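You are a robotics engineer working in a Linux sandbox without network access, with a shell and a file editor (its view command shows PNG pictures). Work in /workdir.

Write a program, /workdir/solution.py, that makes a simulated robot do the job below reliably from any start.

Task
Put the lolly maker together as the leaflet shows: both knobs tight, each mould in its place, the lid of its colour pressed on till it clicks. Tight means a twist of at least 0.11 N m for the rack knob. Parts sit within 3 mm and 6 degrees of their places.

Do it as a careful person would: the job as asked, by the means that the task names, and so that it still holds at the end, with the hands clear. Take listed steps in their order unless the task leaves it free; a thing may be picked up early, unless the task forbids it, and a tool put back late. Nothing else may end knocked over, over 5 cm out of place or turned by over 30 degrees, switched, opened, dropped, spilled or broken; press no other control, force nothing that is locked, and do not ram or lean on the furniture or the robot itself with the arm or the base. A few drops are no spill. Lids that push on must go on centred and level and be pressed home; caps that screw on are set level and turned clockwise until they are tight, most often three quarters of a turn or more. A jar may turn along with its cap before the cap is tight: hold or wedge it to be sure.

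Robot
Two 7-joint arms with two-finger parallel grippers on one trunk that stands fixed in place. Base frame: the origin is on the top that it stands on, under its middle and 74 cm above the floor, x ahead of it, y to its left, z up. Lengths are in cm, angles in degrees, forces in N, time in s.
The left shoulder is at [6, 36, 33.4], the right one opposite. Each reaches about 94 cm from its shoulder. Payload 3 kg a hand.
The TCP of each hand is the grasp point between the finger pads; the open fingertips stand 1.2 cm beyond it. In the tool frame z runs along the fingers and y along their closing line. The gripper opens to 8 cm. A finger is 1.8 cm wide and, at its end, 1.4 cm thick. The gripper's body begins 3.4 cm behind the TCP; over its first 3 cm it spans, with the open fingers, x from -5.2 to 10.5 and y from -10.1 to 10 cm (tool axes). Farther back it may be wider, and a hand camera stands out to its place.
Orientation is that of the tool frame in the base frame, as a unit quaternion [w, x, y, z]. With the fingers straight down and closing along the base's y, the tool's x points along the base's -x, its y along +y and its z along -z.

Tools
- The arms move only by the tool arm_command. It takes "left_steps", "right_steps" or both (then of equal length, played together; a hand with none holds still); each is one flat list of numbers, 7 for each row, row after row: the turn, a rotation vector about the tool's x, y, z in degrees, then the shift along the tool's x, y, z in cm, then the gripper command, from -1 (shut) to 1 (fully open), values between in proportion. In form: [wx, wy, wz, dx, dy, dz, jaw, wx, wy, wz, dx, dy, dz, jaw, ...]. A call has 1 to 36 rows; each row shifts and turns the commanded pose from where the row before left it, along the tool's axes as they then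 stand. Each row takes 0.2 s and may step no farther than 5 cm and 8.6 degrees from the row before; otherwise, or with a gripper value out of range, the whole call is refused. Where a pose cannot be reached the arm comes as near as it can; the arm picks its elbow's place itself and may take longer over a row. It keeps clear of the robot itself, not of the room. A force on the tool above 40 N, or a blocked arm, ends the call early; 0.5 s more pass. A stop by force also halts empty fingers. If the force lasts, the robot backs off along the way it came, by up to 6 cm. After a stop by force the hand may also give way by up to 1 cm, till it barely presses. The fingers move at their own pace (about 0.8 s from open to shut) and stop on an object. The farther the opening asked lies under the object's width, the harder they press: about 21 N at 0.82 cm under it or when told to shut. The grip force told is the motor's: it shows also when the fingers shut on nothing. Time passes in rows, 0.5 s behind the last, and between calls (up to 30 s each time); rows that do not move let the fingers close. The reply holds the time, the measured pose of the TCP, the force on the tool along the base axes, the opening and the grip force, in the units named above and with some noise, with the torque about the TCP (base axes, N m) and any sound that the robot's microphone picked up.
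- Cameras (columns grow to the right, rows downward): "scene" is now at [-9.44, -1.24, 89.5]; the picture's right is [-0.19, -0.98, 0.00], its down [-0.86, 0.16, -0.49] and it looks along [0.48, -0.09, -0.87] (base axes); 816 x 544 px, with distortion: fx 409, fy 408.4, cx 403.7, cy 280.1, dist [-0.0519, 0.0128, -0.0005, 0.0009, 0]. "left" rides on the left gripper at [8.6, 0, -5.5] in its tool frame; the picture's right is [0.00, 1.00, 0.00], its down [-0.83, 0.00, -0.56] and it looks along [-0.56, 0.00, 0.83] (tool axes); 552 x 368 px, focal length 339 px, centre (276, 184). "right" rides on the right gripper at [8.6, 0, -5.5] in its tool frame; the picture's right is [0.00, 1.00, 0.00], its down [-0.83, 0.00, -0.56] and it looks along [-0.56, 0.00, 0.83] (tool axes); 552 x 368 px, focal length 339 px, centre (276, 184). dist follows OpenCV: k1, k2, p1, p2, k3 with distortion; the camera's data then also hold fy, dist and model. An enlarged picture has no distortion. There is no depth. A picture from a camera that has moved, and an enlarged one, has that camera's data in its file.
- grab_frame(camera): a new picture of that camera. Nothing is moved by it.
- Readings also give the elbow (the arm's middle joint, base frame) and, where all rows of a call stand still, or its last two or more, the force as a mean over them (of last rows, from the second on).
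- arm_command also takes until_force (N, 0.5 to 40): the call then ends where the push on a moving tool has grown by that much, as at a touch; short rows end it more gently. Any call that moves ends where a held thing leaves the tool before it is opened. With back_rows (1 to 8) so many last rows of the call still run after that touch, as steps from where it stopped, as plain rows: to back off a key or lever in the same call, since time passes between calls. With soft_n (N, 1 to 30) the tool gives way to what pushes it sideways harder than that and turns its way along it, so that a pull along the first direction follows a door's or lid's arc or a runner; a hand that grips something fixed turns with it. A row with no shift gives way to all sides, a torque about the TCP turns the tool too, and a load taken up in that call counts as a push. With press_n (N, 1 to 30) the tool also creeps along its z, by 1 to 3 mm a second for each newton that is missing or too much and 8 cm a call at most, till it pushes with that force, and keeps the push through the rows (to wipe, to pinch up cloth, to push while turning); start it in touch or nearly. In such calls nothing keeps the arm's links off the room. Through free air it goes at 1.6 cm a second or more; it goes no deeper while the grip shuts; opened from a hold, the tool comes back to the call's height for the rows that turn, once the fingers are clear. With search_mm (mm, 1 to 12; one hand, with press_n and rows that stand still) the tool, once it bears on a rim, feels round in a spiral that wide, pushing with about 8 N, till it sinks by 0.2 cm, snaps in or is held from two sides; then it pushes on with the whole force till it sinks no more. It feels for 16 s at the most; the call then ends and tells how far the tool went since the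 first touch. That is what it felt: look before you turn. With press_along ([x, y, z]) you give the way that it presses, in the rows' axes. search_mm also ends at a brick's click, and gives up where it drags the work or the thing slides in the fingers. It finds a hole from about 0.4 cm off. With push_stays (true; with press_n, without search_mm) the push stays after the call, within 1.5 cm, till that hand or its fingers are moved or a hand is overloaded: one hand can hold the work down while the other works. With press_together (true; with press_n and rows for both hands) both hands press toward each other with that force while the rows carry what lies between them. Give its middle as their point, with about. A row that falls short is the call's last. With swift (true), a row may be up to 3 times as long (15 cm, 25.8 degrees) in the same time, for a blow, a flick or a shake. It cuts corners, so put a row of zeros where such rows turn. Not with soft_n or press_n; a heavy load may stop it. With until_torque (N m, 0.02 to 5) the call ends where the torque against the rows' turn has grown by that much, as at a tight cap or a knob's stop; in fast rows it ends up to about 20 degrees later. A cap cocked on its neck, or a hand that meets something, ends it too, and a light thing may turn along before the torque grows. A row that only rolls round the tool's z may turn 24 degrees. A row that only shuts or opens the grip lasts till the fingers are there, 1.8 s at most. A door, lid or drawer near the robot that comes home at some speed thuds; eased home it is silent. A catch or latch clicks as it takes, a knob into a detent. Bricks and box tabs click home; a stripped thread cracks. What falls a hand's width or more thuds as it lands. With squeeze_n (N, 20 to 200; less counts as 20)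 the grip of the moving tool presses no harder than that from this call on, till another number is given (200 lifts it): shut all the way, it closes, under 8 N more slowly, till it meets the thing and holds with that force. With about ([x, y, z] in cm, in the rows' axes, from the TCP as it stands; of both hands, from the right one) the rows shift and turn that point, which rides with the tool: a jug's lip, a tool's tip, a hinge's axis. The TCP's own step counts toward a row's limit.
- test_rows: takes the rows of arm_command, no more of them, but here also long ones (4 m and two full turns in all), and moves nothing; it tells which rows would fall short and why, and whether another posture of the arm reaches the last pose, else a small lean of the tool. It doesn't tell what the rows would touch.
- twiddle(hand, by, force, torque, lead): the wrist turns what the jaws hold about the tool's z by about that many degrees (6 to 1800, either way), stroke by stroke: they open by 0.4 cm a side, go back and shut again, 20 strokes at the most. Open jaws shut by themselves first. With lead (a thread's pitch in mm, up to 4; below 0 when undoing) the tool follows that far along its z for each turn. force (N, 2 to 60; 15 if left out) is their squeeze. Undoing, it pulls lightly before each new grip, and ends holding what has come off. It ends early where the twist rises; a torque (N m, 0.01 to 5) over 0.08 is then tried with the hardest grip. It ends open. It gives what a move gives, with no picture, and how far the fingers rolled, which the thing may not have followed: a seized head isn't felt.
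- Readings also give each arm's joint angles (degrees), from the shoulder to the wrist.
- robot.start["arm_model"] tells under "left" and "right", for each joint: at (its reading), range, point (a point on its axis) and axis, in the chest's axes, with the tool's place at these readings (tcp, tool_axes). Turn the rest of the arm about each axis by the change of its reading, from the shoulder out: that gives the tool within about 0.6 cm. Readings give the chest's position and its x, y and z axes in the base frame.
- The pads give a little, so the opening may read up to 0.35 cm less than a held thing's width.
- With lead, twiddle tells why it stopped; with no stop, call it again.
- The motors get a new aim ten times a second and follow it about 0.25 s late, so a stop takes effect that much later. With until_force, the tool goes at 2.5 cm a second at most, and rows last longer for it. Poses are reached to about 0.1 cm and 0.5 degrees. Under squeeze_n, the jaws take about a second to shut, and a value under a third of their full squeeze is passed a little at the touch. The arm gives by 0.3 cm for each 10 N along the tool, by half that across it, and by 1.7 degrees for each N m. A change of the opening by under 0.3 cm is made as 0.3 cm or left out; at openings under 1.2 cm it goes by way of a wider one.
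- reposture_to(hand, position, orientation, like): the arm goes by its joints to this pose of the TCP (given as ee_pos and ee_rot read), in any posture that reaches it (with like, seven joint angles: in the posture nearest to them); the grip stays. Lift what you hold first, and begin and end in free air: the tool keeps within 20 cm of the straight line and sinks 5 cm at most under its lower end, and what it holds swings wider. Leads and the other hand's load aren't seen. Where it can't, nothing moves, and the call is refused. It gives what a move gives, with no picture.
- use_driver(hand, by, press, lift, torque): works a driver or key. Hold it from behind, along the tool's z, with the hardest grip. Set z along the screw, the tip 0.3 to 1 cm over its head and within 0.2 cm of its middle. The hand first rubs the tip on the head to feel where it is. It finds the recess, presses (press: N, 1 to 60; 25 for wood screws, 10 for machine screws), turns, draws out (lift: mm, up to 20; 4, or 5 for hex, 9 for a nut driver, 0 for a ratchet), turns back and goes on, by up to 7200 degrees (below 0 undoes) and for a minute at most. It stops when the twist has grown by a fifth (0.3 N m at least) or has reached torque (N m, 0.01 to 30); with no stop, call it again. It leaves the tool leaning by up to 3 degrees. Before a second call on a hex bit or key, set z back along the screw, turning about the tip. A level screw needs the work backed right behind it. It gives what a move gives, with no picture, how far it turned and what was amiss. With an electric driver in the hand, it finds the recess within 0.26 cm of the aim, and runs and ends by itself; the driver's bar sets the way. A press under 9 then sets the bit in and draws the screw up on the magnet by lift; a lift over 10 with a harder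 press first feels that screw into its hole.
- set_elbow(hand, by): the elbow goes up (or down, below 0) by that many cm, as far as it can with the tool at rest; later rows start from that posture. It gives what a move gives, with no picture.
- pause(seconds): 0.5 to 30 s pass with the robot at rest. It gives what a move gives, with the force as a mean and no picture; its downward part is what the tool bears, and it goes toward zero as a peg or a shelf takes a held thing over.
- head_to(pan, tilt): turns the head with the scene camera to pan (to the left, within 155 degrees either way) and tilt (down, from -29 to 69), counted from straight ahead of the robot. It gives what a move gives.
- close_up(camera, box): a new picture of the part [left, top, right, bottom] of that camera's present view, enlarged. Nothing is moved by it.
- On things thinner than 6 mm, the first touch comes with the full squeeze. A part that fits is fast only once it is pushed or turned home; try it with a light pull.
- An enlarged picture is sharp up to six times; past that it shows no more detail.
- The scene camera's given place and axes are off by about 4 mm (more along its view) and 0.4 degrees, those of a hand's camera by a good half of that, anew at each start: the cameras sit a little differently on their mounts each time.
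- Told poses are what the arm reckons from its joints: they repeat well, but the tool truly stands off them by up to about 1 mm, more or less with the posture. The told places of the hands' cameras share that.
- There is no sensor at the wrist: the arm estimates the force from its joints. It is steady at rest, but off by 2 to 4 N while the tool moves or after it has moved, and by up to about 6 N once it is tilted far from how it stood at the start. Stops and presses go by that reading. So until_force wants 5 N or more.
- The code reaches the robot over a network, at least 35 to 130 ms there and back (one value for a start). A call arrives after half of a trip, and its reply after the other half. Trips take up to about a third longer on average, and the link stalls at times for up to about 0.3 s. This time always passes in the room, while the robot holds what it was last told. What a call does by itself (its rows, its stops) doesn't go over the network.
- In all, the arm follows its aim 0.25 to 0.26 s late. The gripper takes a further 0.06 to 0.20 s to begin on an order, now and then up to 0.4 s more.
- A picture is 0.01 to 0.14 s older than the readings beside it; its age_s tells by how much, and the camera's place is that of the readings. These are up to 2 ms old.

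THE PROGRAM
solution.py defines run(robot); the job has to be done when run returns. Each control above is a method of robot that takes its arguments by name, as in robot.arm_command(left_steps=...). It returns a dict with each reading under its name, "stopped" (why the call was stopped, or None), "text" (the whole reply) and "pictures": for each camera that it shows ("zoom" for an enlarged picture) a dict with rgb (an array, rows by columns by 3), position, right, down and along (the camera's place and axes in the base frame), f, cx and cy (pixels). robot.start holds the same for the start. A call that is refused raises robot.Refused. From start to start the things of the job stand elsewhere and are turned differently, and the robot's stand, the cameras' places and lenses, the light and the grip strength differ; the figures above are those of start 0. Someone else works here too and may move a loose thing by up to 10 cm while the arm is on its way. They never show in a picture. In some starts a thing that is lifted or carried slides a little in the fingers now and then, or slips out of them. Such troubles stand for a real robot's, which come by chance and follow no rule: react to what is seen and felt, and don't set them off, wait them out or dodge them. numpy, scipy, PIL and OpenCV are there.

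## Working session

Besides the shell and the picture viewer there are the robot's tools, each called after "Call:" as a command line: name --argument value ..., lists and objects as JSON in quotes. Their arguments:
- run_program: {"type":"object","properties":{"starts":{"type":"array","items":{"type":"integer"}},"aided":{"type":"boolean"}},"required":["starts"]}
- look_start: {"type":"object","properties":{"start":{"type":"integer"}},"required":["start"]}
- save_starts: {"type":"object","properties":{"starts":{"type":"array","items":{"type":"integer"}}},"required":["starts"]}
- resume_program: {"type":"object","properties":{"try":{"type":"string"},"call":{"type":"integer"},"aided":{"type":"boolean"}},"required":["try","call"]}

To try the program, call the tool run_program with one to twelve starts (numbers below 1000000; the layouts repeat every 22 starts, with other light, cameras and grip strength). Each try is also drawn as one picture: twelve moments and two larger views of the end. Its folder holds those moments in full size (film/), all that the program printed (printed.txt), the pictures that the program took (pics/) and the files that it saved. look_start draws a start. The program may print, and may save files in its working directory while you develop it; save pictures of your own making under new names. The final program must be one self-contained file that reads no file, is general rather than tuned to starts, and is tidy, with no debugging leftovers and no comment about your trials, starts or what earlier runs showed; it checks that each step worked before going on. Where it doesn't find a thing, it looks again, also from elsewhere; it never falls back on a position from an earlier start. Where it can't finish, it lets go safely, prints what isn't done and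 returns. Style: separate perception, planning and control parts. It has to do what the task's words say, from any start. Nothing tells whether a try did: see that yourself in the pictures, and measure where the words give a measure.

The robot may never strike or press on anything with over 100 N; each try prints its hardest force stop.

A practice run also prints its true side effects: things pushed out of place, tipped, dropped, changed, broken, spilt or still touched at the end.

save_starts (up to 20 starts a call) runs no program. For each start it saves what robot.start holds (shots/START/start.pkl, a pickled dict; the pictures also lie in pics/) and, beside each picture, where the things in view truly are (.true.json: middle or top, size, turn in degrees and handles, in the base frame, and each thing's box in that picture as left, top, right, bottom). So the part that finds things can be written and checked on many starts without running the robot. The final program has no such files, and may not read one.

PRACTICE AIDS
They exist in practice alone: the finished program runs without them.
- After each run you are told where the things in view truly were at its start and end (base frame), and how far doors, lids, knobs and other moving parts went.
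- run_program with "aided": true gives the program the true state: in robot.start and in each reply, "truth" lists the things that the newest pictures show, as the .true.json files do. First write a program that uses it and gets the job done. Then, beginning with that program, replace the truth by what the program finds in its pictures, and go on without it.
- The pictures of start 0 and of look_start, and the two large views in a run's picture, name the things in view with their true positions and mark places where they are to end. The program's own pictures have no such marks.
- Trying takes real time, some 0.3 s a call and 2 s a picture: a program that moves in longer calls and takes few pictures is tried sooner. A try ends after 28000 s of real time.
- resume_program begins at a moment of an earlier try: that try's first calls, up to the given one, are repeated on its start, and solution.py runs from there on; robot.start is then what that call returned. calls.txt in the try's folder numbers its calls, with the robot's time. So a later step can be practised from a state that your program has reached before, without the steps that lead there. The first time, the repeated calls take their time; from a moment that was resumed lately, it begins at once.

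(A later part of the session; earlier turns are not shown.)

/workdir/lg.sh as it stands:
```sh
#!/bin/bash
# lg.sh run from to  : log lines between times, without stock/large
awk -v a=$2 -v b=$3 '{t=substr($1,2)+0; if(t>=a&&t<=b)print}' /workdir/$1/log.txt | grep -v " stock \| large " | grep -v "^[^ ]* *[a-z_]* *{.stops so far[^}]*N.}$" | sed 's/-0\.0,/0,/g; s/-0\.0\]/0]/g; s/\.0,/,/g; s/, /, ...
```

```bash
cd /workdir && ls runs | tail -30; for d in runs/030*; do echo $d; grep KNOB $d/log.txt | cut -c1-170 | head -30; done | head -100; cat d7.py
```

```text
026_start74
026_start75
026_start76
026_start78
026_start79
026_start81
027_start100
027_start88
027_start94
027_start96
027_start97
027_start98
027_start99
028_start47
028_start88
028_start97
028_start99
029_start101
029_start102
029_start103
029_start104
029_start105
029_start106
029_start121
030_start101
030_start103
030_start105
030_start121
031_start105
032_start121
runs/030_start101
[315] KNOB start T=0.22 rolled None tq 0.22 handyaw -61.08 gap 2.58 grip 32.5 knob [(41.0, 6.1)] stand [59.0] q [-11.0, 25.0, 42.0, 141.0, -41.0, 26.0, -52.0]
[356] KNOB tw  rolled 600.0 tq 0.13 handyaw -121.85 gap 4.09 grip 0.0 knob [(162.0, 6.0)] stand [59.0] q [33.0, 18.0, 4.0, 143.0, -5.0, 19.0, -17.0]
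[400] KNOB tw  rolled 600.0 tq 0.02 handyaw -121.08 gap 4.15 grip 0.1 knob [(-79.0, 5.8)] stand [59.0] q [31.0, 18.0, 5.0, 143.0, -6.0, 19.0, -17.0]
[444] KNOB tw  rolled 600.0 tq 0.12 handyaw -121.43 gap 3.97 grip 0.1 knob [(36.0, 5.6)] stand [59.0] q [32.0, 18.0, 4.0, 144.0, -5.0, 18.0, -18.0]
[477] KNOB tw the twist at rolled 366.0 tq 0.07 handyaw 145.45 gap 4.06 grip 0.1 knob [(33.0, 5.6)] stand [59.0] q [49.0, 18.0, -10.0, 143.0, 10.0, 19.0, 64.0]
[489] KNOB gripped rolled None tq 0.15 handyaw -61.18 gap 2.61 grip 33.3 knob [(32.0, 5.6)] stand [58.0] q [16.0, 19.0, 18.0, 143.0, -18.0, 20.0, -68.0]
[490] KNOB own 8 rolled None tq 0.33 handyaw -68.65 gap 2.55 grip 33.3 knob [(32.0, 5.6)] stand [58.0] q [17.0, 19.0, 17.0, 143.0, -17.0, 20.0, -62.0]
[492] KNOB own 8 rolled None tq 0.08 handyaw -76.92 gap 2.46 grip 33.0 knob [(32.0, 5.6)] stand [59.0] q [19.0, 19.0, 16.0, 143.0, -15.0, 20.0, -55.0]
[493] KNOB own 8 rolled None tq 0.11 handyaw -84.49 gap 2.44 grip 33.1 knob [(28.0, 5.6)] stand [59.0] q [20.0, 19.0, 15.0, 143.0, -14.0, 20.0, -48.0]
[495] KNOB own 24 rolled None tq 0.65 handyaw -108.23 gap 2.44 grip 33.1 knob [(7.0, 5.6)] stand [58.0] q [25.0, 18.0, 10.0, 143.0, -10.0, 20.0, -27.0]
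[496] KNOB own 24 rolled None tq 0.3 handyaw -132.87 gap 2.61 grip 33.2 knob [(3.0, 5.6)] stand [59.0] q [30.0, 18.0, 6.0, 143.0, -6.0, 19.0, -6.0]
[498] KNOB own 24 rolled None tq 0.46 handyaw -156.46 gap 2.44 grip 32.5 knob [(3.0, 5.6)] stand [58.0] q [36.0, 18.0, 2.0, 143.0, -2.0, 19.0, 16.0]
[518] KNOB tw120 the twist at rolled 20.0 tq 0.08 handyaw -86.03 gap 3.97 grip 0.1 knob [(-18.0, 5.6)] stand [58.0] q [20.0, 18.0, 15.0, 143.0, -13.0, 20.0, -48.0]
[592] KNOB start T=0.14 rolled None tq 0.08 handyaw 118.41 gap 2.55 grip 32.9 knob [(-138.0, 6.1)] stand [59.0] q [8.0, 27.0, 18.0, 128.0, -18.0, 28.0, -21.0]
[632] KNOB tw  rolled 600.0 tq -0.01 handyaw 57.49 gap 4.06 grip 0.0 knob [(-17.0, 6.0)] stand [58.0] q [-3.0, 30.0, 28.0, 127.0, -28.0, 30.0, -75.0]
[678] KNOB tw  rolled 600.0 tq -0.04 handyaw 58.41 gap 4.15 grip 0.1 knob [(103.0, 5.8)] stand [59.0] q [-2.0, 30.0, 27.0, 127.0, -29.0, 29.0, -74.0]
[722] KNOB tw  rolled 600.0 tq 0.05 handyaw 58.15 gap 3.97 grip 0.0 knob [(-145.0, 5.6)] stand [59.0] q [-2.0, 30.0, 27.0, 127.0, -29.0, 28.0, -74.0]
[763] KNOB tw the twist at rolled 375.0 tq 0.01 handyaw 103.97 gap 4.06 grip 0.1 knob [(-145.0, 5.5)] stand [59.0] q [7.0, 28.0, 19.0, 127.0, -19.0, 28.0, -35.0]
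[768] KNOB gripped rolled None tq 0.05 handyaw 118.5 gap 2.58 grip 32.8 knob [(-145.0, 5.5)] stand [59.0] q [10.0, 27.0, 16.0, 127.0, -16.0, 28.0, -22.0]
[770] KNOB own 8 rolled None tq 0.11 handyaw 110.78 gap 2.58 grip 32.7 knob [(-152.0, 5.5)] stand [59.0] q [9.0, 27.0, 18.0, 127.0, -18.0, 28.0, -29.0]
[771] KNOB own 8 rolled None tq 0.11 handyaw 102.34 gap 2.58 grip 33.4 knob [(-160.0, 5.5)] stand [59.0] q [7.0, 28.0, 19.0, 128.0, -19.0, 28.0, -36.0]
[772] KNOB own 8 rolled None tq -0.07 handyaw 94.46 gap 2.49 grip 32.5 knob [(-160.0, 5.5)] stand [59.0] q [5.0, 28.0, 21.0, 127.0, -21.0, 28.0, -43.0]
[774] KNOB own 24 rolled None tq 0.14 handyaw 70.46 gap 2.44 grip 32.7 knob [(-178.0, 5.5)] stand [58.0] q [0.0, 29.0, 25.0, 127.0, -25.0, 29.0, -64.0]
[776] KNOB own 24 rolled None tq 0.19 handyaw 46.67 gap 2.44 grip 32.7 knob [(159.0, 5.5)] stand [58.0] q [-4.0, 30.0, 29.0, 127.0, -30.0, 30.0, -85.0]
[777] KNOB own 24 rolled None tq 0.18 handyaw 22.84 gap 2.44 grip 33.1 knob [(137.0, 5.5)] stand [58.0] q [-8.0, 32.0, 34.0, 126.0, -34.0, 31.0, -106.0]
[795] KNOB tw120 the twist at rolled 2.0 tq -0.04 handyaw 113.26 gap 3.97 grip 0.1 knob [(136.0, 5.5)] stand [58.0] q [9.0, 27.0, 17.0, 127.0, -17.0, 27.0, -27.0]
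runs/030_start103
[311] KNOB start T=0.22 rolled None tq -0.08 handyaw -69.64 gap 2.61 grip 21.1 knob [(-33.0, 6.1)] stand [50.0] q [4.0, 27.0, 39.0, 136.0, -38.0, 28.0, -36.0]
[351] KNOB tw  rolled 600.0 tq 0.01 handyaw -130.46 gap 4.1 grip 0.0 knob [(85.0, 6.0)] stand [50.0] q [46.0, 20.0, 2.0, 138.0, -4.0, 22.0, 1.0]
[394] KNOB tw  rolled 600.0 tq -0.06 handyaw -130.1 gap 3.86 grip 0.1 knob [(-153.0, 5.8)] stand [50.0] q [45.0, 20.0, 2.0, 138.0, -4.0, 22.0, 1.0]
[437] KNOB tw  rolled 600.0 tq 0.09 handyaw -129.43 gap 4.11 grip 0.0 knob [(-32.0, 5.6)] stand [50.0] q [43.0, 21.0, 4.0, 138.0, -5.0, 21.0, 1.0]
[468] KNOB tw the twist at rolled 333.0 tq -0.07 handyaw 161.94 gap 4.06 grip 0.1 knob [(-41.0, 5.6)] stand [50.0] q [56.0, 21.0, -8.0, 138.0, 8.0, 22.0, 60.0]
[477] KNOB gripped rolled None tq 0.01 handyaw -70.05 gap 2.52 grip 20.7 knob [(-41.0, 5.6)] stand [50.0] q [29.0, 21.0, 16.0, 138.0, -16.0, 23.0, -51.0]
[478] KNOB own 8 rolled None tq 0.06 handyaw -77.66 gap 2.56 grip 20.8 knob [(-46.0, 5.6)] stand [50.0] q [30.0, 21.0, 15.0, 138.0, -14.0, 23.0, -44.0]
[480] KNOB own 8 rolled None tq 0.33 handyaw -85.7 gap 2.63 grip 21.0 knob [(-46.0, 5.6)] stand [50.0] q [32.0, 21.0, 13.0, 138.0, -14.0, 22.0, -37.0]
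[481] KNOB own 8 rolled None tq 0.03 handyaw -93.97 gap 2.63 grip 20.7 knob [(-47.0, 5.6)] stand [50.0] q [34.0, 21.0, 12.0, 138.0, -12.0, 22.0, -30.0]
[483] KNOB own 24 rolled None tq 0.27 handyaw -117.58 gap 2.46 grip 20.9 knob [(-49.0, 5.6)] stand [50.0] q [38.0, 21.0, 8.0, 138.0, -8.0, 22.0, -9.0]
[484] KNOB own 24 rolled None tq 0.04 handyaw -141.93 gap 2.61 grip 21.3 knob [(-58.0, 5.6)] stand [50.0] q [43.0, 20.0, 4.0, 138.0, -4.0, 22.0, 12.0]
[486] KNOB own 24 rolled None tq -0.16 handyaw -165.99 gap 2.5 grip 21.2 knob [(-58.0, 5.6)] stand [50.0] q [50.0, 20.0, -3.0, 138.0, 2.0, 22.0, 32.0]
[500] KNOB tw120 the force on rolled 11.0 tq 0.0 handyaw -81.24 gap 2.46 grip 21.0 knob [(-58.0, 5.6)] stand [50.0] q [31.0, 21.0, 15.0, 138.0, -14.0, 22.0, -42.0]
[646] KNOB start T=0.14 rolled None tq 0.13 handyaw 49.54 gap 2.54 grip 21.0 knob [] stand [50.0] q [-28.0, 32.0, 42.0, 131.0, -43.0, 32.0, -83.0]
[664] KNOB tw it turns too rolled 12.0 tq 0.09 handyaw 27.77 gap 3.93 grip 0.0 knob [] stand [49.0] q [-31.0, 33.0, 45.0, 130.0, -46.0, 34.0, -102.0]
[668] KNOB gripped rolled None tq 0.28 handyaw 49.54 gap 2.54 grip 21.0 knob [] stand [50.0] q [-27.0, 32.0, 41.0, 131.0, -43.0, 30.0, -83.0]
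[670] KNOB own 8 rolled None tq 0.61 handyaw 42.09 gap 2.59 grip 20.8 knob [] stand [49.0] q [-28.0, 32.0, 42.0, 131.0, -44.0, 31.0, -89.0]
[671] KNOB own 8 rolled None tq 0.51 handyaw 33.97 gap 2.79 grip 20.3 knob [] stand [50.0] q [-30.0, 33.0, 44.0, 131.0, -45.0, 32.0, -97.0]
[672] KNOB own 8 rolled None tq 0.64 handyaw 26.49 gap 2.94 grip 20.9 knob [] stand [50.0] q [-31.0, 34.0, 45.0, 131.0, -46.0, 32.0, -103.0]
[674] KNOB own 24 rolled None tq 0.2 handyaw 1.6 gap 2.02 grip 21.0 knob [] stand [53.0] q [-34.0, 36.0, 48.0, 130.0, -51.0, 35.0, -126.0]
[676] KNOB own 24 rolled None tq 0.16 handyaw -18.76 gap 0.0 grip 16.0 knob [] stand [55.0] q [-38.0, 38.0, 52.0, 130.0, -55.0, 37.0, -143.0]
[677] KNOB own 24 rolled None tq 0.04 handyaw -42.71 gap 0.0 grip 15.3 knob [] stand [55.0] q [-40.0, 41.0, 54.0, 130.0, -58.0, 39.0, -166.0]
[693] KNOB tw120  rolled 120.0 tq 0.14 handyaw -70.78 gap 1.23 grip 0.0 knob [] stand [50.0] q [-40.0, 39.0, 53.0, 130.0, -55.0, 38.0, -196.0]
runs/030_start105
[312] KNOB start T=0.22 rolled None tq 0.11 handyaw -73.9 gap 2.63 grip 26.5 knob [(-22.0, 6.1)] stand [46.0] q [1.0, 18.0, 40.0, 150.0, -36.0, 20.0, -33.0]
[353] KNOB tw  rolled 600.0 tq 0.1 handyaw -134.36 gap 4.11 grip 0.2 knob [(100.0, 6.0)] stand [46.0] q [53.0, 13.0, -5.0, 152.0, 2.0, 16.0, 0.0]
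[399] KNOB tw  rolled 600.0 tq 0.05 handyaw -134.35 gap 4.13 grip 0.1 knob [(-142.0, 5.8)] stand [45.0] q [49.0, 14.0, -1.0, 152.0, 4.0, 15.0, -1.0]
[444] KNOB tw  rolled 600.0 tq -0.08 handyaw -134.46 gap 3.85 grip 0.0 knob [(-22.0, 5.6)] stand [45.0] q [51.0, 13.0, -3.0, 152.0, 2.0, 16.0, 0.0]
[486] KNOB tw the twist at rolled 381.0 tq -0.01 handyaw -98.51 gap 4.08 grip 0.1 knob [(-32.0, 5.6)] stand [46.0] q [42.0, 14.0, 4.0, 152.0, -3.0, 15.0, -32.0]
[490] KNOB gripped rolled None tq -0.08 handyaw -73.9 gap 2.63 grip 26.1 knob [(-32.0, 5.6)] stand [45.0] q [36.0, 14.0, 9.0, 152.0, -8.0, 15.0, -53.0]
[491] KNOB own 8 rolled None tq 0.1 handyaw -81.89 gap 2.6 grip 26.1 knob [(-32.0, 5.6)] stand [45.0] q [38.0, 13.0, 8.0, 152.0, -7.0, 15.0, -46.0]
[492] KNOB own 8 rolled None tq 0.27 handyaw -90.16 gap 2.55 grip 26.0 knob [(-32.0, 5.6)] stand [45.0] q [40.0, 13.0, 6.0, 152.0, -6.0, 15.0, -39.0]
[493] KNOB own 8 rolled None tq -0.12 handyaw -98.19 gap 2.44 grip 26.4 knob [(-32.0, 5.6)] stand [46.0] q [41.0, 13.0, 5.0, 152.0, -4.0, 15.0, -31.0]
[495] KNOB own 24 rolled None tq 0.09 handyaw -121.59 gap 2.55 grip 26.0 knob [(-45.0, 5.6)] stand [45.0] q [46.0, 13.0, 1.0, 152.0, -1.0, 15.0, -10.0]
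[496] KNOB own 24 rolled None tq -0.17 handyaw -146.17 gap 2.57 grip 25.9 knob [(-46.0, 5.6)] stand [45.0] q [50.0, 13.0, -2.0, 152.0, 3.0, 15.0, 11.0]
[498] KNOB own 24 rolled None tq 0.38 handyaw -169.67 gap 2.55 grip 25.7 knob [(-46.0, 5.6)] stand [45.0] q [55.0, 14.0, -6.0, 152.0, 6.0, 15.0, 32.0]
[507] KNOB tw120 the force on rolled 0.0 tq 0.09 handyaw -73.17 gap 2.47 grip 16.9 knob [(-49.0, 5.7)] stand [45.0] q [36.0, 13.0, 9.0, 152.0, -9.0, 15.0, -53.0]
runs/030_start121
[338] KNOB start T=0.22 rolled None tq 0.05 handyaw -96.89 gap 2.63 grip 24.9 knob [(-141.0, 6.1)] stand [23.0] q [26.0, 22.0, 26.0, 138.0, -25.0, 24.0, -10.0]
[379] KNOB tw  rolled 600.0 tq 0.06 handyaw -157.51 gap 4.16 grip 0.1 knob [(-23.0, 6.0)] stand [23.0] q [62.0, 20.0, -6.0, 139.0, 4.0, 21.0, 30.0]
[424] KNOB tw  rolled 600.0 tq 0.01 handyaw -156.93 gap 3.98 grip 0.0 knob [(92.0, 5.8)] stand [23.0] q [61.0, 20.0, -5.0, 139.0, 4.0, 21.0, 30.0]
[469] KNOB tw  rolled 600.0 tq 0.0 handyaw -157.27 gap 4.11 grip 0.1 knob [(-148.0, 5.6)] stand [23.0] q [61.0, 20.0, -5.0, 139.0, 4.0, 22.0, 29.0]
[512] KNOB tw the twist at rolled 375.0 tq 0.04 handyaw -123.54 gap 4.06 grip 0.0 knob [(-146.0, 5.6)] stand [22.0] q [57.0, 20.0, -1.0, 140.0, 1.0, 20.0, -2.0]
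[516] KNOB gripped rolled None tq -0.06 handyaw -96.81 gap 2.6 grip 24.9 knob [(-146.0, 5.6)] stand [22.0] q [51.0, 20.0, 4.0, 139.0, -4.0, 21.0, -25.0]
[517] KNOB own 8 rolled None tq 0.09 handyaw -104.38 gap 2.63 grip 24.7 knob [(-153.0, 5.6)] stand [22.0] q [52.0, 20.0, 3.0, 139.0, -3.0, 21.0, -18.0]
[518] KNOB own 8 rolled None tq -0.01 handyaw -112.43 gap 2.6 grip 24.9 knob [(-153.0, 5.6)] stand [22.0] q [54.0, 20.0, 1.0, 139.0, -2.0, 21.0, -11.0]
[520] KNOB own 8 rolled None tq 0.17 handyaw -120.57 gap 2.55 grip 25.1 knob [(-153.0, 5.6)] stand [22.0] q [55.0, 20.0, 0.0, 139.0, 0.0, 21.0, -4.0]
[521] KNOB own 24 rolled None tq 0.21 handyaw -144.0 gap 2.44 grip 25.0 knob [(-165.0, 5.6)] stand [22.0] q [60.0, 20.0, -4.0, 139.0, 4.0, 21.0, 17.0]
[523] KNOB own 24 rolled None tq 0.14 handyaw -168.29 gap 2.6 grip 25.5 knob [(-174.0, 5.6)] stand [23.0] q [65.0, 20.0, -8.0, 139.0, 8.0, 21.0, 38.0]
[525] KNOB own 24 rolled None tq -0.25 handyaw 167.03 gap 2.47 grip 25.4 knob [(-174.0, 5.6)] stand [23.0] q [71.0, 21.0, -14.0, 139.0, 13.0, 22.0, 59.0]
[542] KNOB tw120 the twist at rolled 11.0 tq -0.01 handyaw -108.14 gap 4.06 grip 0.1 knob [(-174.0, 5.6)] stand [22.0] q [51.0, 20.0, 4.0, 139.0, -4.0, 21.0, -14.0]
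[620] KNOB start T=0.14 rolled None tq 0.0 handyaw 82.21 gap 2.65 grip 25.3 knob [(-144.0, 6.1)] stand [22.0] q [-12.0, 30.0, 35.0, 129.0, -36.0, 30.0, -46.0]
[661] KNOB tw  rolled 600.0 tq 0.0 handyaw 21.32 gap 4.16 grip 0.1 knob [(-25.0, 6.0)] stand [22.0] q [-16.0, 32.0, 39.0, 129.0, -40.0, 31.0, -105.0]
[705] KNOB tw  rolled 600.0 tq 0.01 handyaw 22.26 gap 3.98 grip 0.0 knob [(90.0, 5.8)] stand [22.0] q [-13.0, 31.0, 36.0, 129.0, -37.0, 29.0, -106.0]
[750] KNOB tw  rolled 600.0 tq -0.04 handyaw 22.26 gap 4.11 grip 0.1 knob [(-149.0, 5.6)] stand [22.0] q [-11.0, 31.0, 34.0, 129.0, -36.0, 29.0, -106.0]
[790] KNOB tw the twist at rolled 344.0 tq -0.06 handyaw 76.93 gap 4.06 grip 0.0 knob [(-171.0, 5.5)] stand [22.0] q [-1.0, 28.0, 24.0, 130.0, -25.0, 27.0, -59.0]
[795] KNOB gripped rolled None tq -0.09 handyaw 82.14 gap 2.52 grip 24.5 knob [(-171.0, 5.5)] stand [22.0] q [1.0, 27.0, 23.0, 130.0, -24.0, 27.0, -54.0]
[796] KNOB own 8 rolled None tq 0.18 handyaw 74.64 gap 2.44 grip 24.9 knob [(-173.0, 5.5)] stand [22.0] q [-1.0, 27.0, 24.0, 130.0, -26.0, 27.0, -61.0]
[797] KNOB own 8 rolled None tq 0.04 handyaw 66.59 gap 2.44 grip 25.2 knob [(179.0, 5.5)] stand [22.0] q [-2.0, 28.0, 26.0, 130.0, -27.0, 27.0, -68.0]
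[798] KNOB own 8 rolled None tq 0.19 handyaw 58.82 gap 2.44 grip 25.1 knob [(171.0, 5.5)] stand [22.0] q [-4.0, 28.0, 28.0, 130.0, -29.0, 28.0, -75.0]
[800] KNOB own 24 rolled None tq 0.15 handyaw 34.44 gap 2.44 grip 25.1 knob [(148.0, 5.5)] stand [22.0] q [-8.0, 30.0, 32.0, 129.0, -33.0, 29.0, -96.0]
[802] KNOB own 24 rolled None tq 0.41 handyaw 11.02 gap 2.44 grip 25.1 knob [(125.0, 5.5)] stand [22.0] q [-13.0, 31.0, 36.0, 129.0, -37.0, 30.0, -117.0]
[804] KNOB own 24 rolled None tq 0.04 handyaw -13.33 gap 2.63 grip 24.6 knob [(120.0, 5.5)] stand [22.0] q [-17.0, 33.0, 40.0, 128.0, -42.0, 32.0, -138.0]
[823] KNOB tw120 the twist at rolled 30.0 tq 0.05 handyaw 50.57 gap 4.08 grip 0.1 knob [(120.0, 5.5)] stand [22.0] q [-6.0, 29.0, 29.0, 129.0, -30.0, 29.0, -82.0]
def _state(arms,hand,holder,mid):
    return ("z-tq",round(arms.reply[hand+"_torque"][2],3),"F",arms.force(hand),"Fh",arms.force(holder),"off",arms.pose(hand).p-mid,"gap",arms.gap(hand),"j7",arms.joints(hand)[6],"tilt",180-arms.pose(hand).tilt)
def _roll(arms,hand,deg,step,**o):
    n=int(np.ceil(abs(deg)/step)); a=arms.pose(hand).yaw; j=arms.joints(hand)[6]
    s=arms.play(hand,[[0,0,deg/n,0,0,0,arms.jaw[hand]]]*n+arms.still_rows(hand,0),**o)
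    d=(a-arms.pose(hand).yaw); dj=(arms.joints(hand)[6]-j)*_SG[0]
    return s,dj+(d-dj+180)%360-180
_SG=[1]
def _screw(self,knob):
    world,arms=self.world,self.arms
    at=knob.pose((0,0,1.75)); far=vec(-knob.pose.p[0],0,POST_TOP+.1)
    hold=self.planner.to_hold(far,at); holder,hand=hold.hand,other_hand(hold.hand)
    self.motion.park(hand); self.grasp_stand(hold,far,2.6,"stand")
    reach=self.planner.to_knob(hand,at,arms.joints(holder)); log("screw",hand,reach.q,hold.q)
    self.grasp_stand(reach,at,2.62,"knob")
    mid=arms.pose(hand).p; ch=arms.chains[hand]; sg=_SG[0]=np.sign(ch.axes[6]@ch.tool.axis); log("sign",sg)
    lo,hi=ch.low[6]+22,ch.high[6]-22
    def rewind(way):
        arms.set_gap(hand,3.8)
        end=(lo if sg*way>0 else hi)
        _roll(arms,hand,(end-arms.joints(hand)[6])*sg,23.9)
        p=arms.pose(hand); arms.settle(hand,Pose(mid,swing(p.axis,-Z)@p.R),.08,.6)
        arms.set_gap(hand,0); log("  gripped",*_state(arms,hand,holder,mid))
    def wind(total,step,tq):
        done=0
        while abs(done)<abs(total)-10:
            rewind(np.sign(total))
            s,d=_roll(arms,hand,np.sign(total)*min(abs(total-done),hi-lo),step,**({"until_torque":tq} if tq else {})); done+=d
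            log("  stroke",d,done,*_state(arms,hand,holder,mid))
            if s: break
        return done
    def creep(limit):
        rewind(1); tot=0
        for k in range(60):
            if (hi-arms.joints(hand)[6] if sg>0 else arms.joints(hand)[6]-lo)<15: rewind(1)
            s,d=_roll(arms,hand,10,5); tot+=d; arms.play(hand,arms.still_rows(hand,2))
            log("   creep",tot,*_state(arms,hand,holder,mid))
            if s or abs(arms.reply[hand+"_torque"][2])>limit: break
    done=wind(1950,23.9,.15); log("A",done)
    creep(.24); log("B")
    for step,tq in ((23.9,.12),(12,.15),(8,.2),(4,.2)):
        wind(-200,12,None); d=wind(600,step,tq); arms.play(hand,arms.still_rows(hand,2)); log("D",step,tq,d,*_state(arms,hand,holder,mid))
    for k in range(4):
        wind(-200,12,None); arms.set_gap(hand,3.8); _roll(arms,hand,(-45-arms.joints(hand)[6])*sg,23.9)
        s=arms.call("twiddle",hand=hand,by=600,lead=1.0,torque=TIGHT); log("T",*_state(arms,hand,holder,mid))
    if knob.pose.p[0]>0:
        creep(.7); log("E")
    self.let_go(hand,reach.gap); log("height",self.scout.check_seated(knob,hand)); knob.fast=True
    self.let_go(holder,hold.gap)
Handler.screw=_screw
_ls=leaflet_steps
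def leaflet_steps(plan): return _ls(plan)[:3]
```

```bash
cd /workdir && grep -h "seated knob" runs/029*/log.txt runs/030*/log.txt | cut -c1-120 | head -60; grep -h "stroke\|gripped" runs/028_start97/log.txt | head -24 | cut -c1-170; ./lg.sh runs/030_start103 486 650 150 | head -70
```

```text
[279]   seated knob [-0.0, -0.01, 0.44] tilt 0.08 sup 0.64 0.43
[489]   seated knob [-0.02, -0.01, -0.06] tilt 0.07 sup 0.92 0.3
[537]   seated knob [0.0, 0.01, 0.29] tilt 0.09 sup 0.97 0.36
[756]   seated knob [0.0, -0.0, -0.11] tilt 0.01 sup 1.0 0.24
[294]   seated knob [-0.03, -0.01, 0.57] tilt 0.01 sup 1.0 0.5
[516]   seated knob [-0.02, 0.01, -0.02] tilt 0.05 sup 1.0 0.27
[563]   seated knob [0.01, 0.03, 0.52] tilt 0.04 sup 1.0 0.56
[788]   seated knob [0.0, 0.01, 0.04] tilt 0.04 sup 1.0 0.27
[291]   seated knob [-0.01, -0.01, 0.55] tilt 0.13 sup 1.0 0.36
[514]   seated knob [-0.03, -0.01, -0.05] tilt 0.08 sup 0.89 0.31
[555]   seated knob [0.02, -0.0, 0.53] tilt 0.03 sup 0.96 0.28
[764]   seated knob [0.02, 0.01, -0.01] tilt 0.08 sup 1.0 0.33
[321]   seated knob [0.01, -0.0, 0.58] tilt 0.06 sup 1.0 0.6
[534]   seated knob [-0.02, -0.01, -0.06] tilt 0.06 sup 0.96 0.3
[582]   seated knob [-0.0, 0.0, 0.49] tilt 0.05 sup 1.0 0.17
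[799]   seated knob [-0.01, -0.0, -0.03] tilt 0.02 sup 0.93 0.33
[298]   seated knob [0.0, -0.06, 0.64] tilt 0.09 sup 1.0 0.64
[607]   seated knob [-0.0, -0.0, 0.06] tilt 0.04 sup 1.0 0.35
[647]   seated knob [0.03, 0.02, 0.68] tilt 0.08 sup 1.0 0.45
[861]   seated knob [0.05, -0.0, 0.03] tilt 0.11 sup 1.0 0.27
[290]   seated knob [0.02, -0.04, 0.58] tilt 0.07 sup 1.0 0.67
[512]   seated knob [-0.01, -0.0, 0.02] tilt 0.08 sup 1.0 0.33
[563]   seated knob [-0.0, 0.0, 0.48] tilt 0.02 sup 1.0 0.2
[788]   seated knob [0.0, 0.0, -0.02] tilt 0.1 sup 1.0 0.31
[313]   seated knob [0.02, 0.01, 0.67] tilt 0.09 sup 0.98 0.6
[531]   seated knob [-0.02, -0.0, -0.08] tilt 0.11 sup 1.0 0.33
[640]   seated knob [0.01, 0.01, 0.66] tilt 0.18 sup 1.0 0.61
[863]   seated knob [0.01, 0.0, 0.0] tilt 0.07 sup 1.0 0.32
[288]   seated knob [-0.0, -0.01, 0.6] tilt 0.02 sup 0.83 0.43
[523]   seated knob [0.01, 0.0, 0.07] tilt 0.04 sup 1.0 0.35
[567]   seated knob [0.0, 0.04, 0.36] tilt 0.1 sup 0.96 0.33
[801]   seated knob [0.02, 0.02, -0.11] tilt 0.08 sup 1.0 0.31
[288]   seated knob [-0.01, -0.01, 0.51] tilt 0.11 sup 1.0 0.4
[506]   seated knob [-0.01, -0.01, -0.06] tilt 0.07 sup 1.0 0.32
[618]   seated knob [0.0, 0.0, -0.62] tilt 0.01 sup 0.39 0.21
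[702]   seated knob [0.01, 0.0, -0.17] tilt 0.02 sup 0.59 0.44
[283]   seated knob [0.02, -0.03, 0.67] tilt 0.06 sup 1.0 0.61
[512]   seated knob [-0.01, -0.01, -0.08] tilt 0.09 sup 1.0 0.33
[658]   seated knob [0.0, 0.0, 0.0] tilt 0.0 sup 0.0 0.0
[309]   seated knob [0.01, 0.01, 0.6] tilt 0.06 sup 1.0 0.62
[547]   seated knob [0.01, -0.0, -0.06] tilt 0.07 sup 1.0 0.32
[595]   seated knob [0.0, 0.02, 0.67] tilt 0.06 sup 1.0 0.65
[829]   seated knob [0.01, 0.0, 0.01] tilt 0.08 sup 1.0 0.33
[332]   gripped z-tq 0.07 F [0.4, 1.1, 1.3] Fh [1.5, -1.9, -1.0] off [-0.09, 0.0, 0.02] gap 2.58 j7 -180.8 tilt 0.26
[335]   stroke 284.46 284.46 z-tq 0.11 F [0.9, 1.1, -1.3] Fh [2.0, -1.7, -1.4] off [0.0, 0.0, 0.02] gap 2.58 j7 72.1 tilt 0.26
[342]   gripped z-tq 0.04 F [0.1, 0.4, -0.3] Fh [2.1, -1.8, -1.1] off [0.06, -0.01, -0.03] gap 2.48 j7 -157.2 tilt 0.36
[346]   stroke 284.03 568.49 z-tq 0.02 F [1.1, 1.1, -1.5] Fh [1.5, -1.4, -1.3] off [0.08, -0.02, -0.08] gap 2.45 j7 93.9 tilt 0.0
[351]   gripped z-tq 0.0 F [1.0, 0.7, 0.5] Fh [1.4, -1.8, -1.2] off [0.09, 0.02, -0.01] gap 2.58 j7 -154.1 tilt 0.36
[353]   stroke 77.93 646.42 z-tq 0.14 F [0.4, 0.0, -0.6] Fh [1.2, -1.5, -1.3] off [0.02, 0.0, -0.04] gap 2.58 j7 -83.0 tilt 0.0
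[357]   gripped z-tq 0.03 F [1.1, 0.8, -1.3] Fh [1.1, -2.0, -1.2] off [0.01, -0.01, -0.01] gap 2.65 j7 -178.2 tilt 0.36
[426]   gripped z-tq 0.0 F [0.7, 1.0, -0.6] Fh [1.3, -1.9, -0.5] off [0.01, 0.07, 0.0] gap 2.62 j7 -154.6 tilt 0.0
[489]   gripped z-tq 0.0 F [0.1, 0.6, -0.8] Fh [1.0, -1.2, -0.9] off [-0.02, -0.03, 0.01] gap 2.62 j7 -155.0 tilt 0.11
[504]   gripped z-tq -0.04 F [0.3, 1.6, -0.3] Fh [1.2, -1.2, -0.7] off [-0.01, -0.02, 0.0] gap 2.62 j7 69.0 tilt 0.32
[508]   stroke -199.97 -199.97 z-tq -0.05 F [-0.2, -0.3, 3.5] Fh [1.4, -1.5, -0.4] off [-0.01, 0.0, 0.05] gap 2.62 j7 -104.8 tilt 0.23
[512]   gripped z-tq 0.07 F [-0.1, 0.0, -1.9] Fh [0.9, -1.0, -0.2] off [0.02, 0.0, 0.0] gap 2.65 j7 -180.7 tilt 0.16
[515]   stroke 284.11 284.11 z-tq 0.07 F [-0.2, -0.1, 0.3] Fh [1.5, -1.3, -1.2] off [0.02, -0.03, -0.04] gap 2.65 j7 72.4 tilt 0.11
[521]   gripped z-tq 0.04 F [0.7, 1.0, -0.4] Fh [0.8, -0.6, -0.6] off [-0.04, -0.03, 0.03] gap 2.58 j7 -157.6 tilt 0.26
[524]   stroke 284.13 568.24 z-tq -0.04 F [0.0, 1.0, 0.4] Fh [0.9, -1.2, -1.4] off [-0.07, 0.0, 0.05] gap 2.58 j7 94.5 tilt 0.34
[529]   gripped z-tq -0.06 F [-0.5, 0.6, 0.2] Fh [0.9, -1.4, -1.3] off [-0.05, -0.01, 0.02] gap 2.62 j7 -154.7 tilt 0.11
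[530]   stroke 31.85 600.09 z-tq 0.07 F [1.2, 1.4, 0.7] Fh [0.8, -1.1, -1.1] off [-0.04, -0.03, 0.02] gap 2.62 j7 -125.0 tilt 0.11
[537]   gripped z-tq 0.0 F [0.6, -0.5, -0.1] Fh [0.9, -1.0, -1.0] off [0.06, 0.0, 0.04] gap 2.62 j7 69.8 tilt 0.23
[542]   stroke -200.31 -200.31 z-tq 0.02 F [-1.6, -2.8, 3.2] Fh [1.7, -0.3, -1.0] off [0.07, -0.07, 0.09] gap 2.62 j7 -105.3 tilt 0.16
[547]   gripped z-tq 0.05 F [1.7, 0.7, -0.3] Fh [1.0, -0.6, -1.1] off [-0.01, -0.02, 0.0] gap 2.62 j7 -181.0 tilt 0.26
[552]   stroke 284.2 284.2 z-tq -0.06 F [-0.4, 0.3, 0.4] Fh [0.7, -2.2, -2.3] off [-0.03, -0.02, -0.08] gap 2.62 j7 72.5 tilt 0.11
[558]   gripped z-tq -0.08 F [-0.1, 0.9, -1.2] Fh [0.2, -2.2, -2.2] off [-0.06, -0.01, 0.02] gap 2.52 j7 -157.4 tilt 0.49
[560]   stroke 55.72 339.92 z-tq 0.02 F [-2.2, -3.1, 7.3] Fh [0.0, -2.1, -2.2] off [-0.06, 0.02, 0.01] gap 2.52 j7 -105.7 tilt 0.26
[565]   gripped z-tq -0.22 F [0.6, -0.6, -0.1] Fh [0.3, -2.2, -2.2] off [-0.02, 0.03, -0.01] gap 2.62 j7 71.1 tilt 0.36
[486] KNOB own 24 rolled None tq -0.16 handyaw -165.99 gap 2.5 grip 21.2 knob [(-58,5.6)] stand [50.0] q [50,20,-3,138,2,22,32.0]
[500] twiddle STOP the force on the tool passed its limit at 40 N (the readings are from after the stop) {'fingers rolled': 11,'strokes': 1}
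[500] KNOB tw120 the force on rolled 11.0 tq 0.0 handyaw -81.24 gap 2.46 grip 21.0 knob [(-58,5.6)] stand [50.0] q [31,21,15,138,-14,22,-42.0]
[506] stand [-0.13,0.06,0.01] -0.07 sup 0.55 0.58
[506] seated knob [-0.01,-0.01,-0.06] tilt 0.07 sup 1.0 0.32
[510] STEP the right knob
[510] pick knob [59.97,39.59,0.75] tilt 0.0 left place 0 2.62 4.82 cost 3.2 [-27.68,17.81,23.38,129.04,-12.18,35.15,-56.4]
[520] confirm knob [59.97,39.59,0.75] shift 0.02 sup 0.99 1.0 share 0.56
[520] joint [59.96,39.59,0.75] tilt 0.0 sup 0.99
[526] advance left short [-0.07,-0.02,-0.03] force [-1.1,0.6,2.0]
[527] closed left gap 2.63 for 2.62 force [-0.9,0.1,1.8]
[530] held [0.01,0,0.01] [-0.02,-0.53,0.0] sup 1.0 0.48 1 gap 2.63
[530] STEP the right knob
[530] place left [53.01,16.79,6.26] tilt 0.53 4.02 cost 1.07 [-8.45,12.77,29.97,135.57,-12.28,34.1,-63.79]
[534] held [0,0,-0.03] [-0.02,-0.36,0.0] sup 1.0 0.32 1 gap 2.63
[534] stand [-0.73,0.18,0.0] -0.55 sup 0.22 0.58
[534] TROUBLE the stand is not where it was 
[560] stand [-0.62,0.44,0.01] -0.95 sup 0.28 0.58
[560] mounted 2 loose 12
[560] STEP the right knob
[560] place left [55.14,20.39,6.22] tilt 0.89 4.02 cost 1.42 [10.62,12.2,6.96,134.1,-4.05,34.23,-64.31]
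[570] held [0,0,0.02] [-0.01,0.27,0.0] sup 0.9 0.35 1 gap 2.63
[570] stand [-0.23,-0.4,0] -0.33 sup 0.58 0.67
[576] advance left short [-0.06,0.02,0] force [-0.8,-0.1,3.7]
[576] held [0.01,0,-0.09] [0,-2.34,0.0] sup 0.58 0.22 7 gap 2.63
[576] stand [-0.04,-0.09,0] 0.01 sup 0.48 0.33
[581] STOP row 3 (left hand): force 
[581] sunk [-0.01,0.04,1.9] force [0.5,0.2,1.6]
[582] STOP row 2 (left hand): force 
[582] sunk [-0.01,0.02,1.91] force [0.1,0.7,2.2]
[587] STOP row 4 (left hand): force 
[587] sunk [0,-0.01,1.87] force [1.1,0.6,3.7]
[588] STOP row 3 (left hand): force 
[588] sunk [0.01,0,1.88] force [1.5,0.8,3.3]
[594] STOP row 4 (left hand): force 
[594] sunk [0.12,0.04,1.88] force [0.8,0.5,3.8]
[595] STOP row 3 (left hand): force 
[595] sunk [-0.03,-0.06,1.86] force [2,0.5,2.1]
[600] STOP row 3 (left hand): force 
[600] sunk [-0.07,0.06,1.89] force [0,0.6,2.9]
[601] STOP row 2 (left hand): force 
[601] sunk [-0.04,0.03,1.89] force [0.1,0.7,2.4]
[604] STOP row 4 (left hand): force 
[604] sunk [0.03,0.01,1.86] force [-0.8,0.6,2.7]
[604] STOP row 2 (left hand): force 
[604] sunk [0.02,0.06,1.85] force [0,1.9,2.3]
[610] STOP row 4 (left hand): force 
[610] sunk [0.03,-0.03,1.9] force [-0.5,0.6,3.0]
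[611] STOP row 2 (left hand): force 
[611] sunk [0.03,-0.03,1.88] force [-0.5,0.5,2.9]
[613] STOP row 3 (left hand): force 
[613] sunk [0.01,0.05,1.87] force [0.7,1.3,3.1]
[614] STOP row 3 (left hand): force 
[614] sunk [0.04,0.04,1.87] force [0.9,1.6,2.2]
[618] stand [0.07,0.11,0] -0.17 sup 0.56 0.65
[618] seated knob [0,0,-0.62] tilt 0.01 sup 0.39 0.21
[618] STEP the right knob
[627] stand [0.37,0.53,0.01] 0.29 sup 0.55 0.46
[633] advance right short [-0.05,0,-0.04] force [-0.6,-1.9,1.4]
[635] closed right gap 2.57 for 2.6 force [-0.6,-2,1.2]
[635] screw left [-39.1,23.67,54.92,132.54,-32.35,37.89,-90.32] [19.37,16.72,28.41,131.62,-14.03,34.39,9.01]
[640] stand [-0.44,-0.68,0.0] 0.23 sup 0.48 0.45
[644] advance left short [0.02,-0.03,0.04] force [-1.4,-1,2.2]
[646] closed left gap 2.54 for 2.62 force [-2.1,-0.9,2.3]
[646] KNOB start T=0.14 rolled None tq 0.13 handyaw 49.54 gap 2.54 grip 21.0 knob [] stand [50.0] q [-28,32,42,131,-43,32,-83.0]
```

```bash
cd /workdir && for k in rack mould lid knob; do echo $k; grep -h " seated .*$k" runs/02[6-9]*/log.txt | awk '{print $NF}' | sort -n | head -8 | tr '\n' ' '; echo; done; grep -h " seated .*lid" runs/02[6-9]*/log.txt | sed 's/.*, \(.*\)\] tilt.*/\1/' | sort -n | awk '{a[NR]=$1} END{print NR,a[1],a[2],a[3],a[int(NR/2)],a[NR-3],a[NR-2],a[NR-1],a[NR]}';  grep -h " seated rack" runs/02[6-9]*/log.txt | sed 's/.*, \(.*\)\] tilt.*/\1/' | sort -n | tr '\n' ' '; cat ed.py; cat t10.py
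```

```text
rack
0.67 0.68 0.69 0.69 0.69 0.69 0.7 0.7 
mould
0.0 0.1 0.22 0.23 0.39 0.4 0.41 0.44 
lid
0.35 0.35 0.36 0.36 0.36 0.37 0.39 0.45 
knob
0.17 0.2 0.24 0.24 0.25 0.26 0.27 0.27 
113 -0.31 -0.27 -0.26 -0.06 0.14 0.17 0.18 0.2
-0.08 -0.07 -0.06 -0.05 -0.05 -0.04 -0.04 -0.03 -0.02 -0.02 -0.02 -0.01 -0.01 -0.01 -0.0 0.0 0.0 0.01 0.01 0.02 0.02 0.03 0.04 import glob
def sub(old,new,count=1):
    hits=[(f,open(f).read()) for f in sorted(glob.glob('/workdir/src/*.py'))]; hits=[(f,s) for f,s in hits if old in s]
    n=sum(s.count(old) for f,s in hits); assert n==count or (count==0 and n),(n,old[:80])
    for f,s in hits: open(f,'w').write(s.replace(old,new))
def span(start,end,new):
    hits=[(f,open(f).read()) for f in sorted(glob.glob('/workdir/src/*.py'))]; hits=[(f,s) for f,s in hits if start in s]
    assert len(hits)==1 and hits[0][1].count(start)==1,(len(hits),start); f,s=hits[0]; a=s.index(start); b=s.index(end,a+1) if end else len(s)
    open(f,'w').write(s[:a]+new+s[b:])
from off import *
import core,mock,sys
TB=Table(load('runs/021_start0',[0])[1][0])
def setup(n):
    T=mock.layout(n); S=mock.Sim(n,T); A=Arms(S); W=World(); W.table=TB; W.leaflet,W.stand=T[:2]; W.fixtures=T[2:5]; W.loose=T[6:]; W.ceiling=CLUTTER_TOP; W.backdrop=TB.beyond(W.leaflet.pose.R[:,1])
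    M=Motion(A,W); P=Planner(M)
    for h in HANDS: A.reply[h+'_joint angles']=M.PARKED
    return T,A,W,M,P
def why(n,xy,alone=False):
    T,A,W,M,P=setup(n); t=min(W.loose,key=lambda t:norm(t.centre[:2]-xy))
    if alone: W.loose=[t]
    F=axis_pose(t.pose.p,t.pose.axis); G=[g for g in GRIPS[t.kind] if (F.R@g.tool.axis)[2]<-.62]; tools=[F@g.tool for g in G]; th=W.others()
    c=squeeze_cost(tools,[g.gap for g in G],Z,solids_of(x for x in th if x.kind!='tray'),solids_of(x for x in th if x.kind=='tray')); ok=np.flatnonzero(np.isfinite(c))
    print(n,t,t.centre,'tilt',round(t.pose.tilt),'head',round(heading_of(t.pose.axis)),len(G),'free',len(ok),sorted({(G[k].lean,G[k].width) for k in ok}))
    for h in HANDS if len(ok) else ():
        sp=M.space(h,M.PARKED); p,r=np.array([tools[k].p for k in ok]),np.array([tools[k].R for k in ok]); sd=sp.chain.seeds(p,r,M.PARKED); i=np.repeat(np.arange(len(ok)),sd.shape[1])
        q,s=sp.chain.solve(p[i],r[i],sd.reshape(-1,7)); q,i=q[s],i[s]
        if len(q):
            room,mar=sp.rooms(q,False)[0],sp.chain.margin(q); k=np.argmax(np.minimum(room*2,mar)); print('  ',h,'ik',len(q),'best',G[ok[i[k]]].lean,q[k].round(),'room',room[k].round(1),'margin',mar[k].round(1),'hover',P._hover(sp,q[k:k+1],Z)[1])
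    r=P.pick(t); print('   pick',r and (r.hand,r.grip.use,r.grip.lean,r.grip.width,round(r.cost,1),r.way.round(1),r.q.round()))
```

```bash
cd /workdir && ./lg.sh runs/030_start105 505 760 130 | grep -v "sunk\|STOP row" | head -50; grep -n "seated .*mould.* 0.0$\|seated .*mould.* 0.1$" runs/02[6-9]*/log.txt | cut -c1-150
```

```text
[507] twiddle STOP the force on the tool passed its limit at 40 N (the readings are from after the stop) {'fingers rolled': 0,'str
[507] KNOB tw120 the force on rolled 0.0 tq 0.09 handyaw -73.17 gap 2.47 grip 16.9 knob [(-49,5.7)] stand [45.0] q [36,13,9,152,-9
[512] stand [-0.05,0.07,0.01] -0.79 sup 0.68 0.57
[512] seated knob [-0.01,-0.01,-0.08] tilt 0.09 sup 1.0 0.33
[516] STEP the right knob
[516] pick knob [59.01,23.57,1.55] tilt 0.0 left place -16 2.62 4.82 cost 4.82 [-0.07,14.79,13.44,137.92,14.99,13.7,-40.04]
[525] confirm knob [59.01,23.57,1.55] shift 0.04 sup 0.99 1.0 share 0.76
[525] joint [58.99,23.59,1.55] tilt 0.0 sup 0.99
[529] advance left short [0.01,0.04,-0.02] force [-1.6,0.2,1.4]
[531] closed left gap 2.52 for 2.62 force [-1.2,0,1.6]
[534] held [0,0,0.01] [0,0,0] sup 1.0 0.3 1 gap 2.52
[534] STEP the right knob
[534] place left [49.63,10.33,6.46] tilt 16.0 4.02 cost 1.12 [6.04,12.82,21,133.29,17.36,39.75,-117.11]
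[540] held [0.6,0,-0.06] [0,43.14,0.0] sup 0.44 0.38 7 gap 2.52
[540] stand [0.4,-0.01,-0.01] 1.44 sup 0.33 0.56
[540] TROUBLE the stand is not where it was 
[579] stand [0.51,0.25,0] 1.51 sup 0.34 0.65
[579] mounted 2 loose 12
[579] STEP the right knob
[579] place left [51.25,11.73,6.7] tilt 59.14 4.02 cost 1.68 [8.8,46.89,26.91,78.44,-11.73,118.2,-169.2]
[599] held [0,0,0.0] [0,0,0.0] sup 0.0 0.03 1 gap 2.5
[599] stand [0,0,0.0] 0.0 sup 0.0 0.0
[599] stand [0.14,0,0.0] 0.09 sup 0.99 0.82
[606] advance left short [0,0.01,-0.02] force [-0.4,-0.2,1.0]
[606] held [0,0,0.0] [0,0,0] sup 0.0 0.0 1 gap 2.5
[606] stand [0.29,0.01,0] 0.85 sup 0.68 0.28
[658] stand [0,0,0.0] 0.0 sup 0.0 0.0
[658] stand [-0.18,-0.01,0.0] -0.73 sup 0.97 0.82
[658] seated knob [0,0,0.0] tilt 0.0 sup 0.0 0.0
[658] STEP the right knob
[669] stand [-0.28,0.02,0.0] -0.68 sup 0.98 0.51
[674] advance right short [-0.05,0,0.05] force [-1.3,-1.4,0.8]
[676] closed right gap 2.57 for 2.6 force [-1.5,-1.2,1.0]
[676] screw left [3.83,13.48,23.57,135.35,-9.95,32.65,-38.23] [20.51,3.93,25.42,148.41,-3.58,28.09,1.82]
[680] stand [0.13,-0.07,0.0] -0.2 sup 0.84 0.53
[684] advance left short [0.01,0,-0.06] force [-0.5,-0.2,1.4]
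[686] closed left gap 0.47 for 2.62 force [-2,-0.8,1.6]
[689] TROUBLE the left hand has missed the knob 
[719] stand [0.03,0.01,0.0] 0.14 sup 0.93 0.66
[719] mounted 3 loose 13
[719] STEP the right knob
[733] stand [-0.1,0.05,0.0] 0.1 sup 0.92 0.51
[738] advance right short [-0.01,0.01,-0.04] force [-0.3,-0.8,-0.4]
[739] closed right gap 2.57 for 2.6 force [-0.7,-1.2,-0.7]
[739] screw left [4.27,13.5,23.12,135.26,-9.78,32.67,-38.34] [20.85,3.75,25.35,148.63,-3.42,28.02,2.7]
[744] stand [0.12,-0.06,0.0] -0.21 sup 0.83 0.53
[748] advance left short [0.04,0.03,0.01] force [-1.5,0.8,1.1]
[749] closed left gap 0.47 for 2.62 force [-1.9,0.6,1.2]
[753] TROUBLE the left hand has missed the knob 
runs/027_start94/log.txt:196:[903]   seated green mould [0.0, 0.01, 0.03] tilt 0.09 sup 1.0 0.1
runs/029_start104/log.txt:222:[1017]   seated red mould [0.0, 0.0, 0.0] tilt 0.0 sup 0.0 0.0
```

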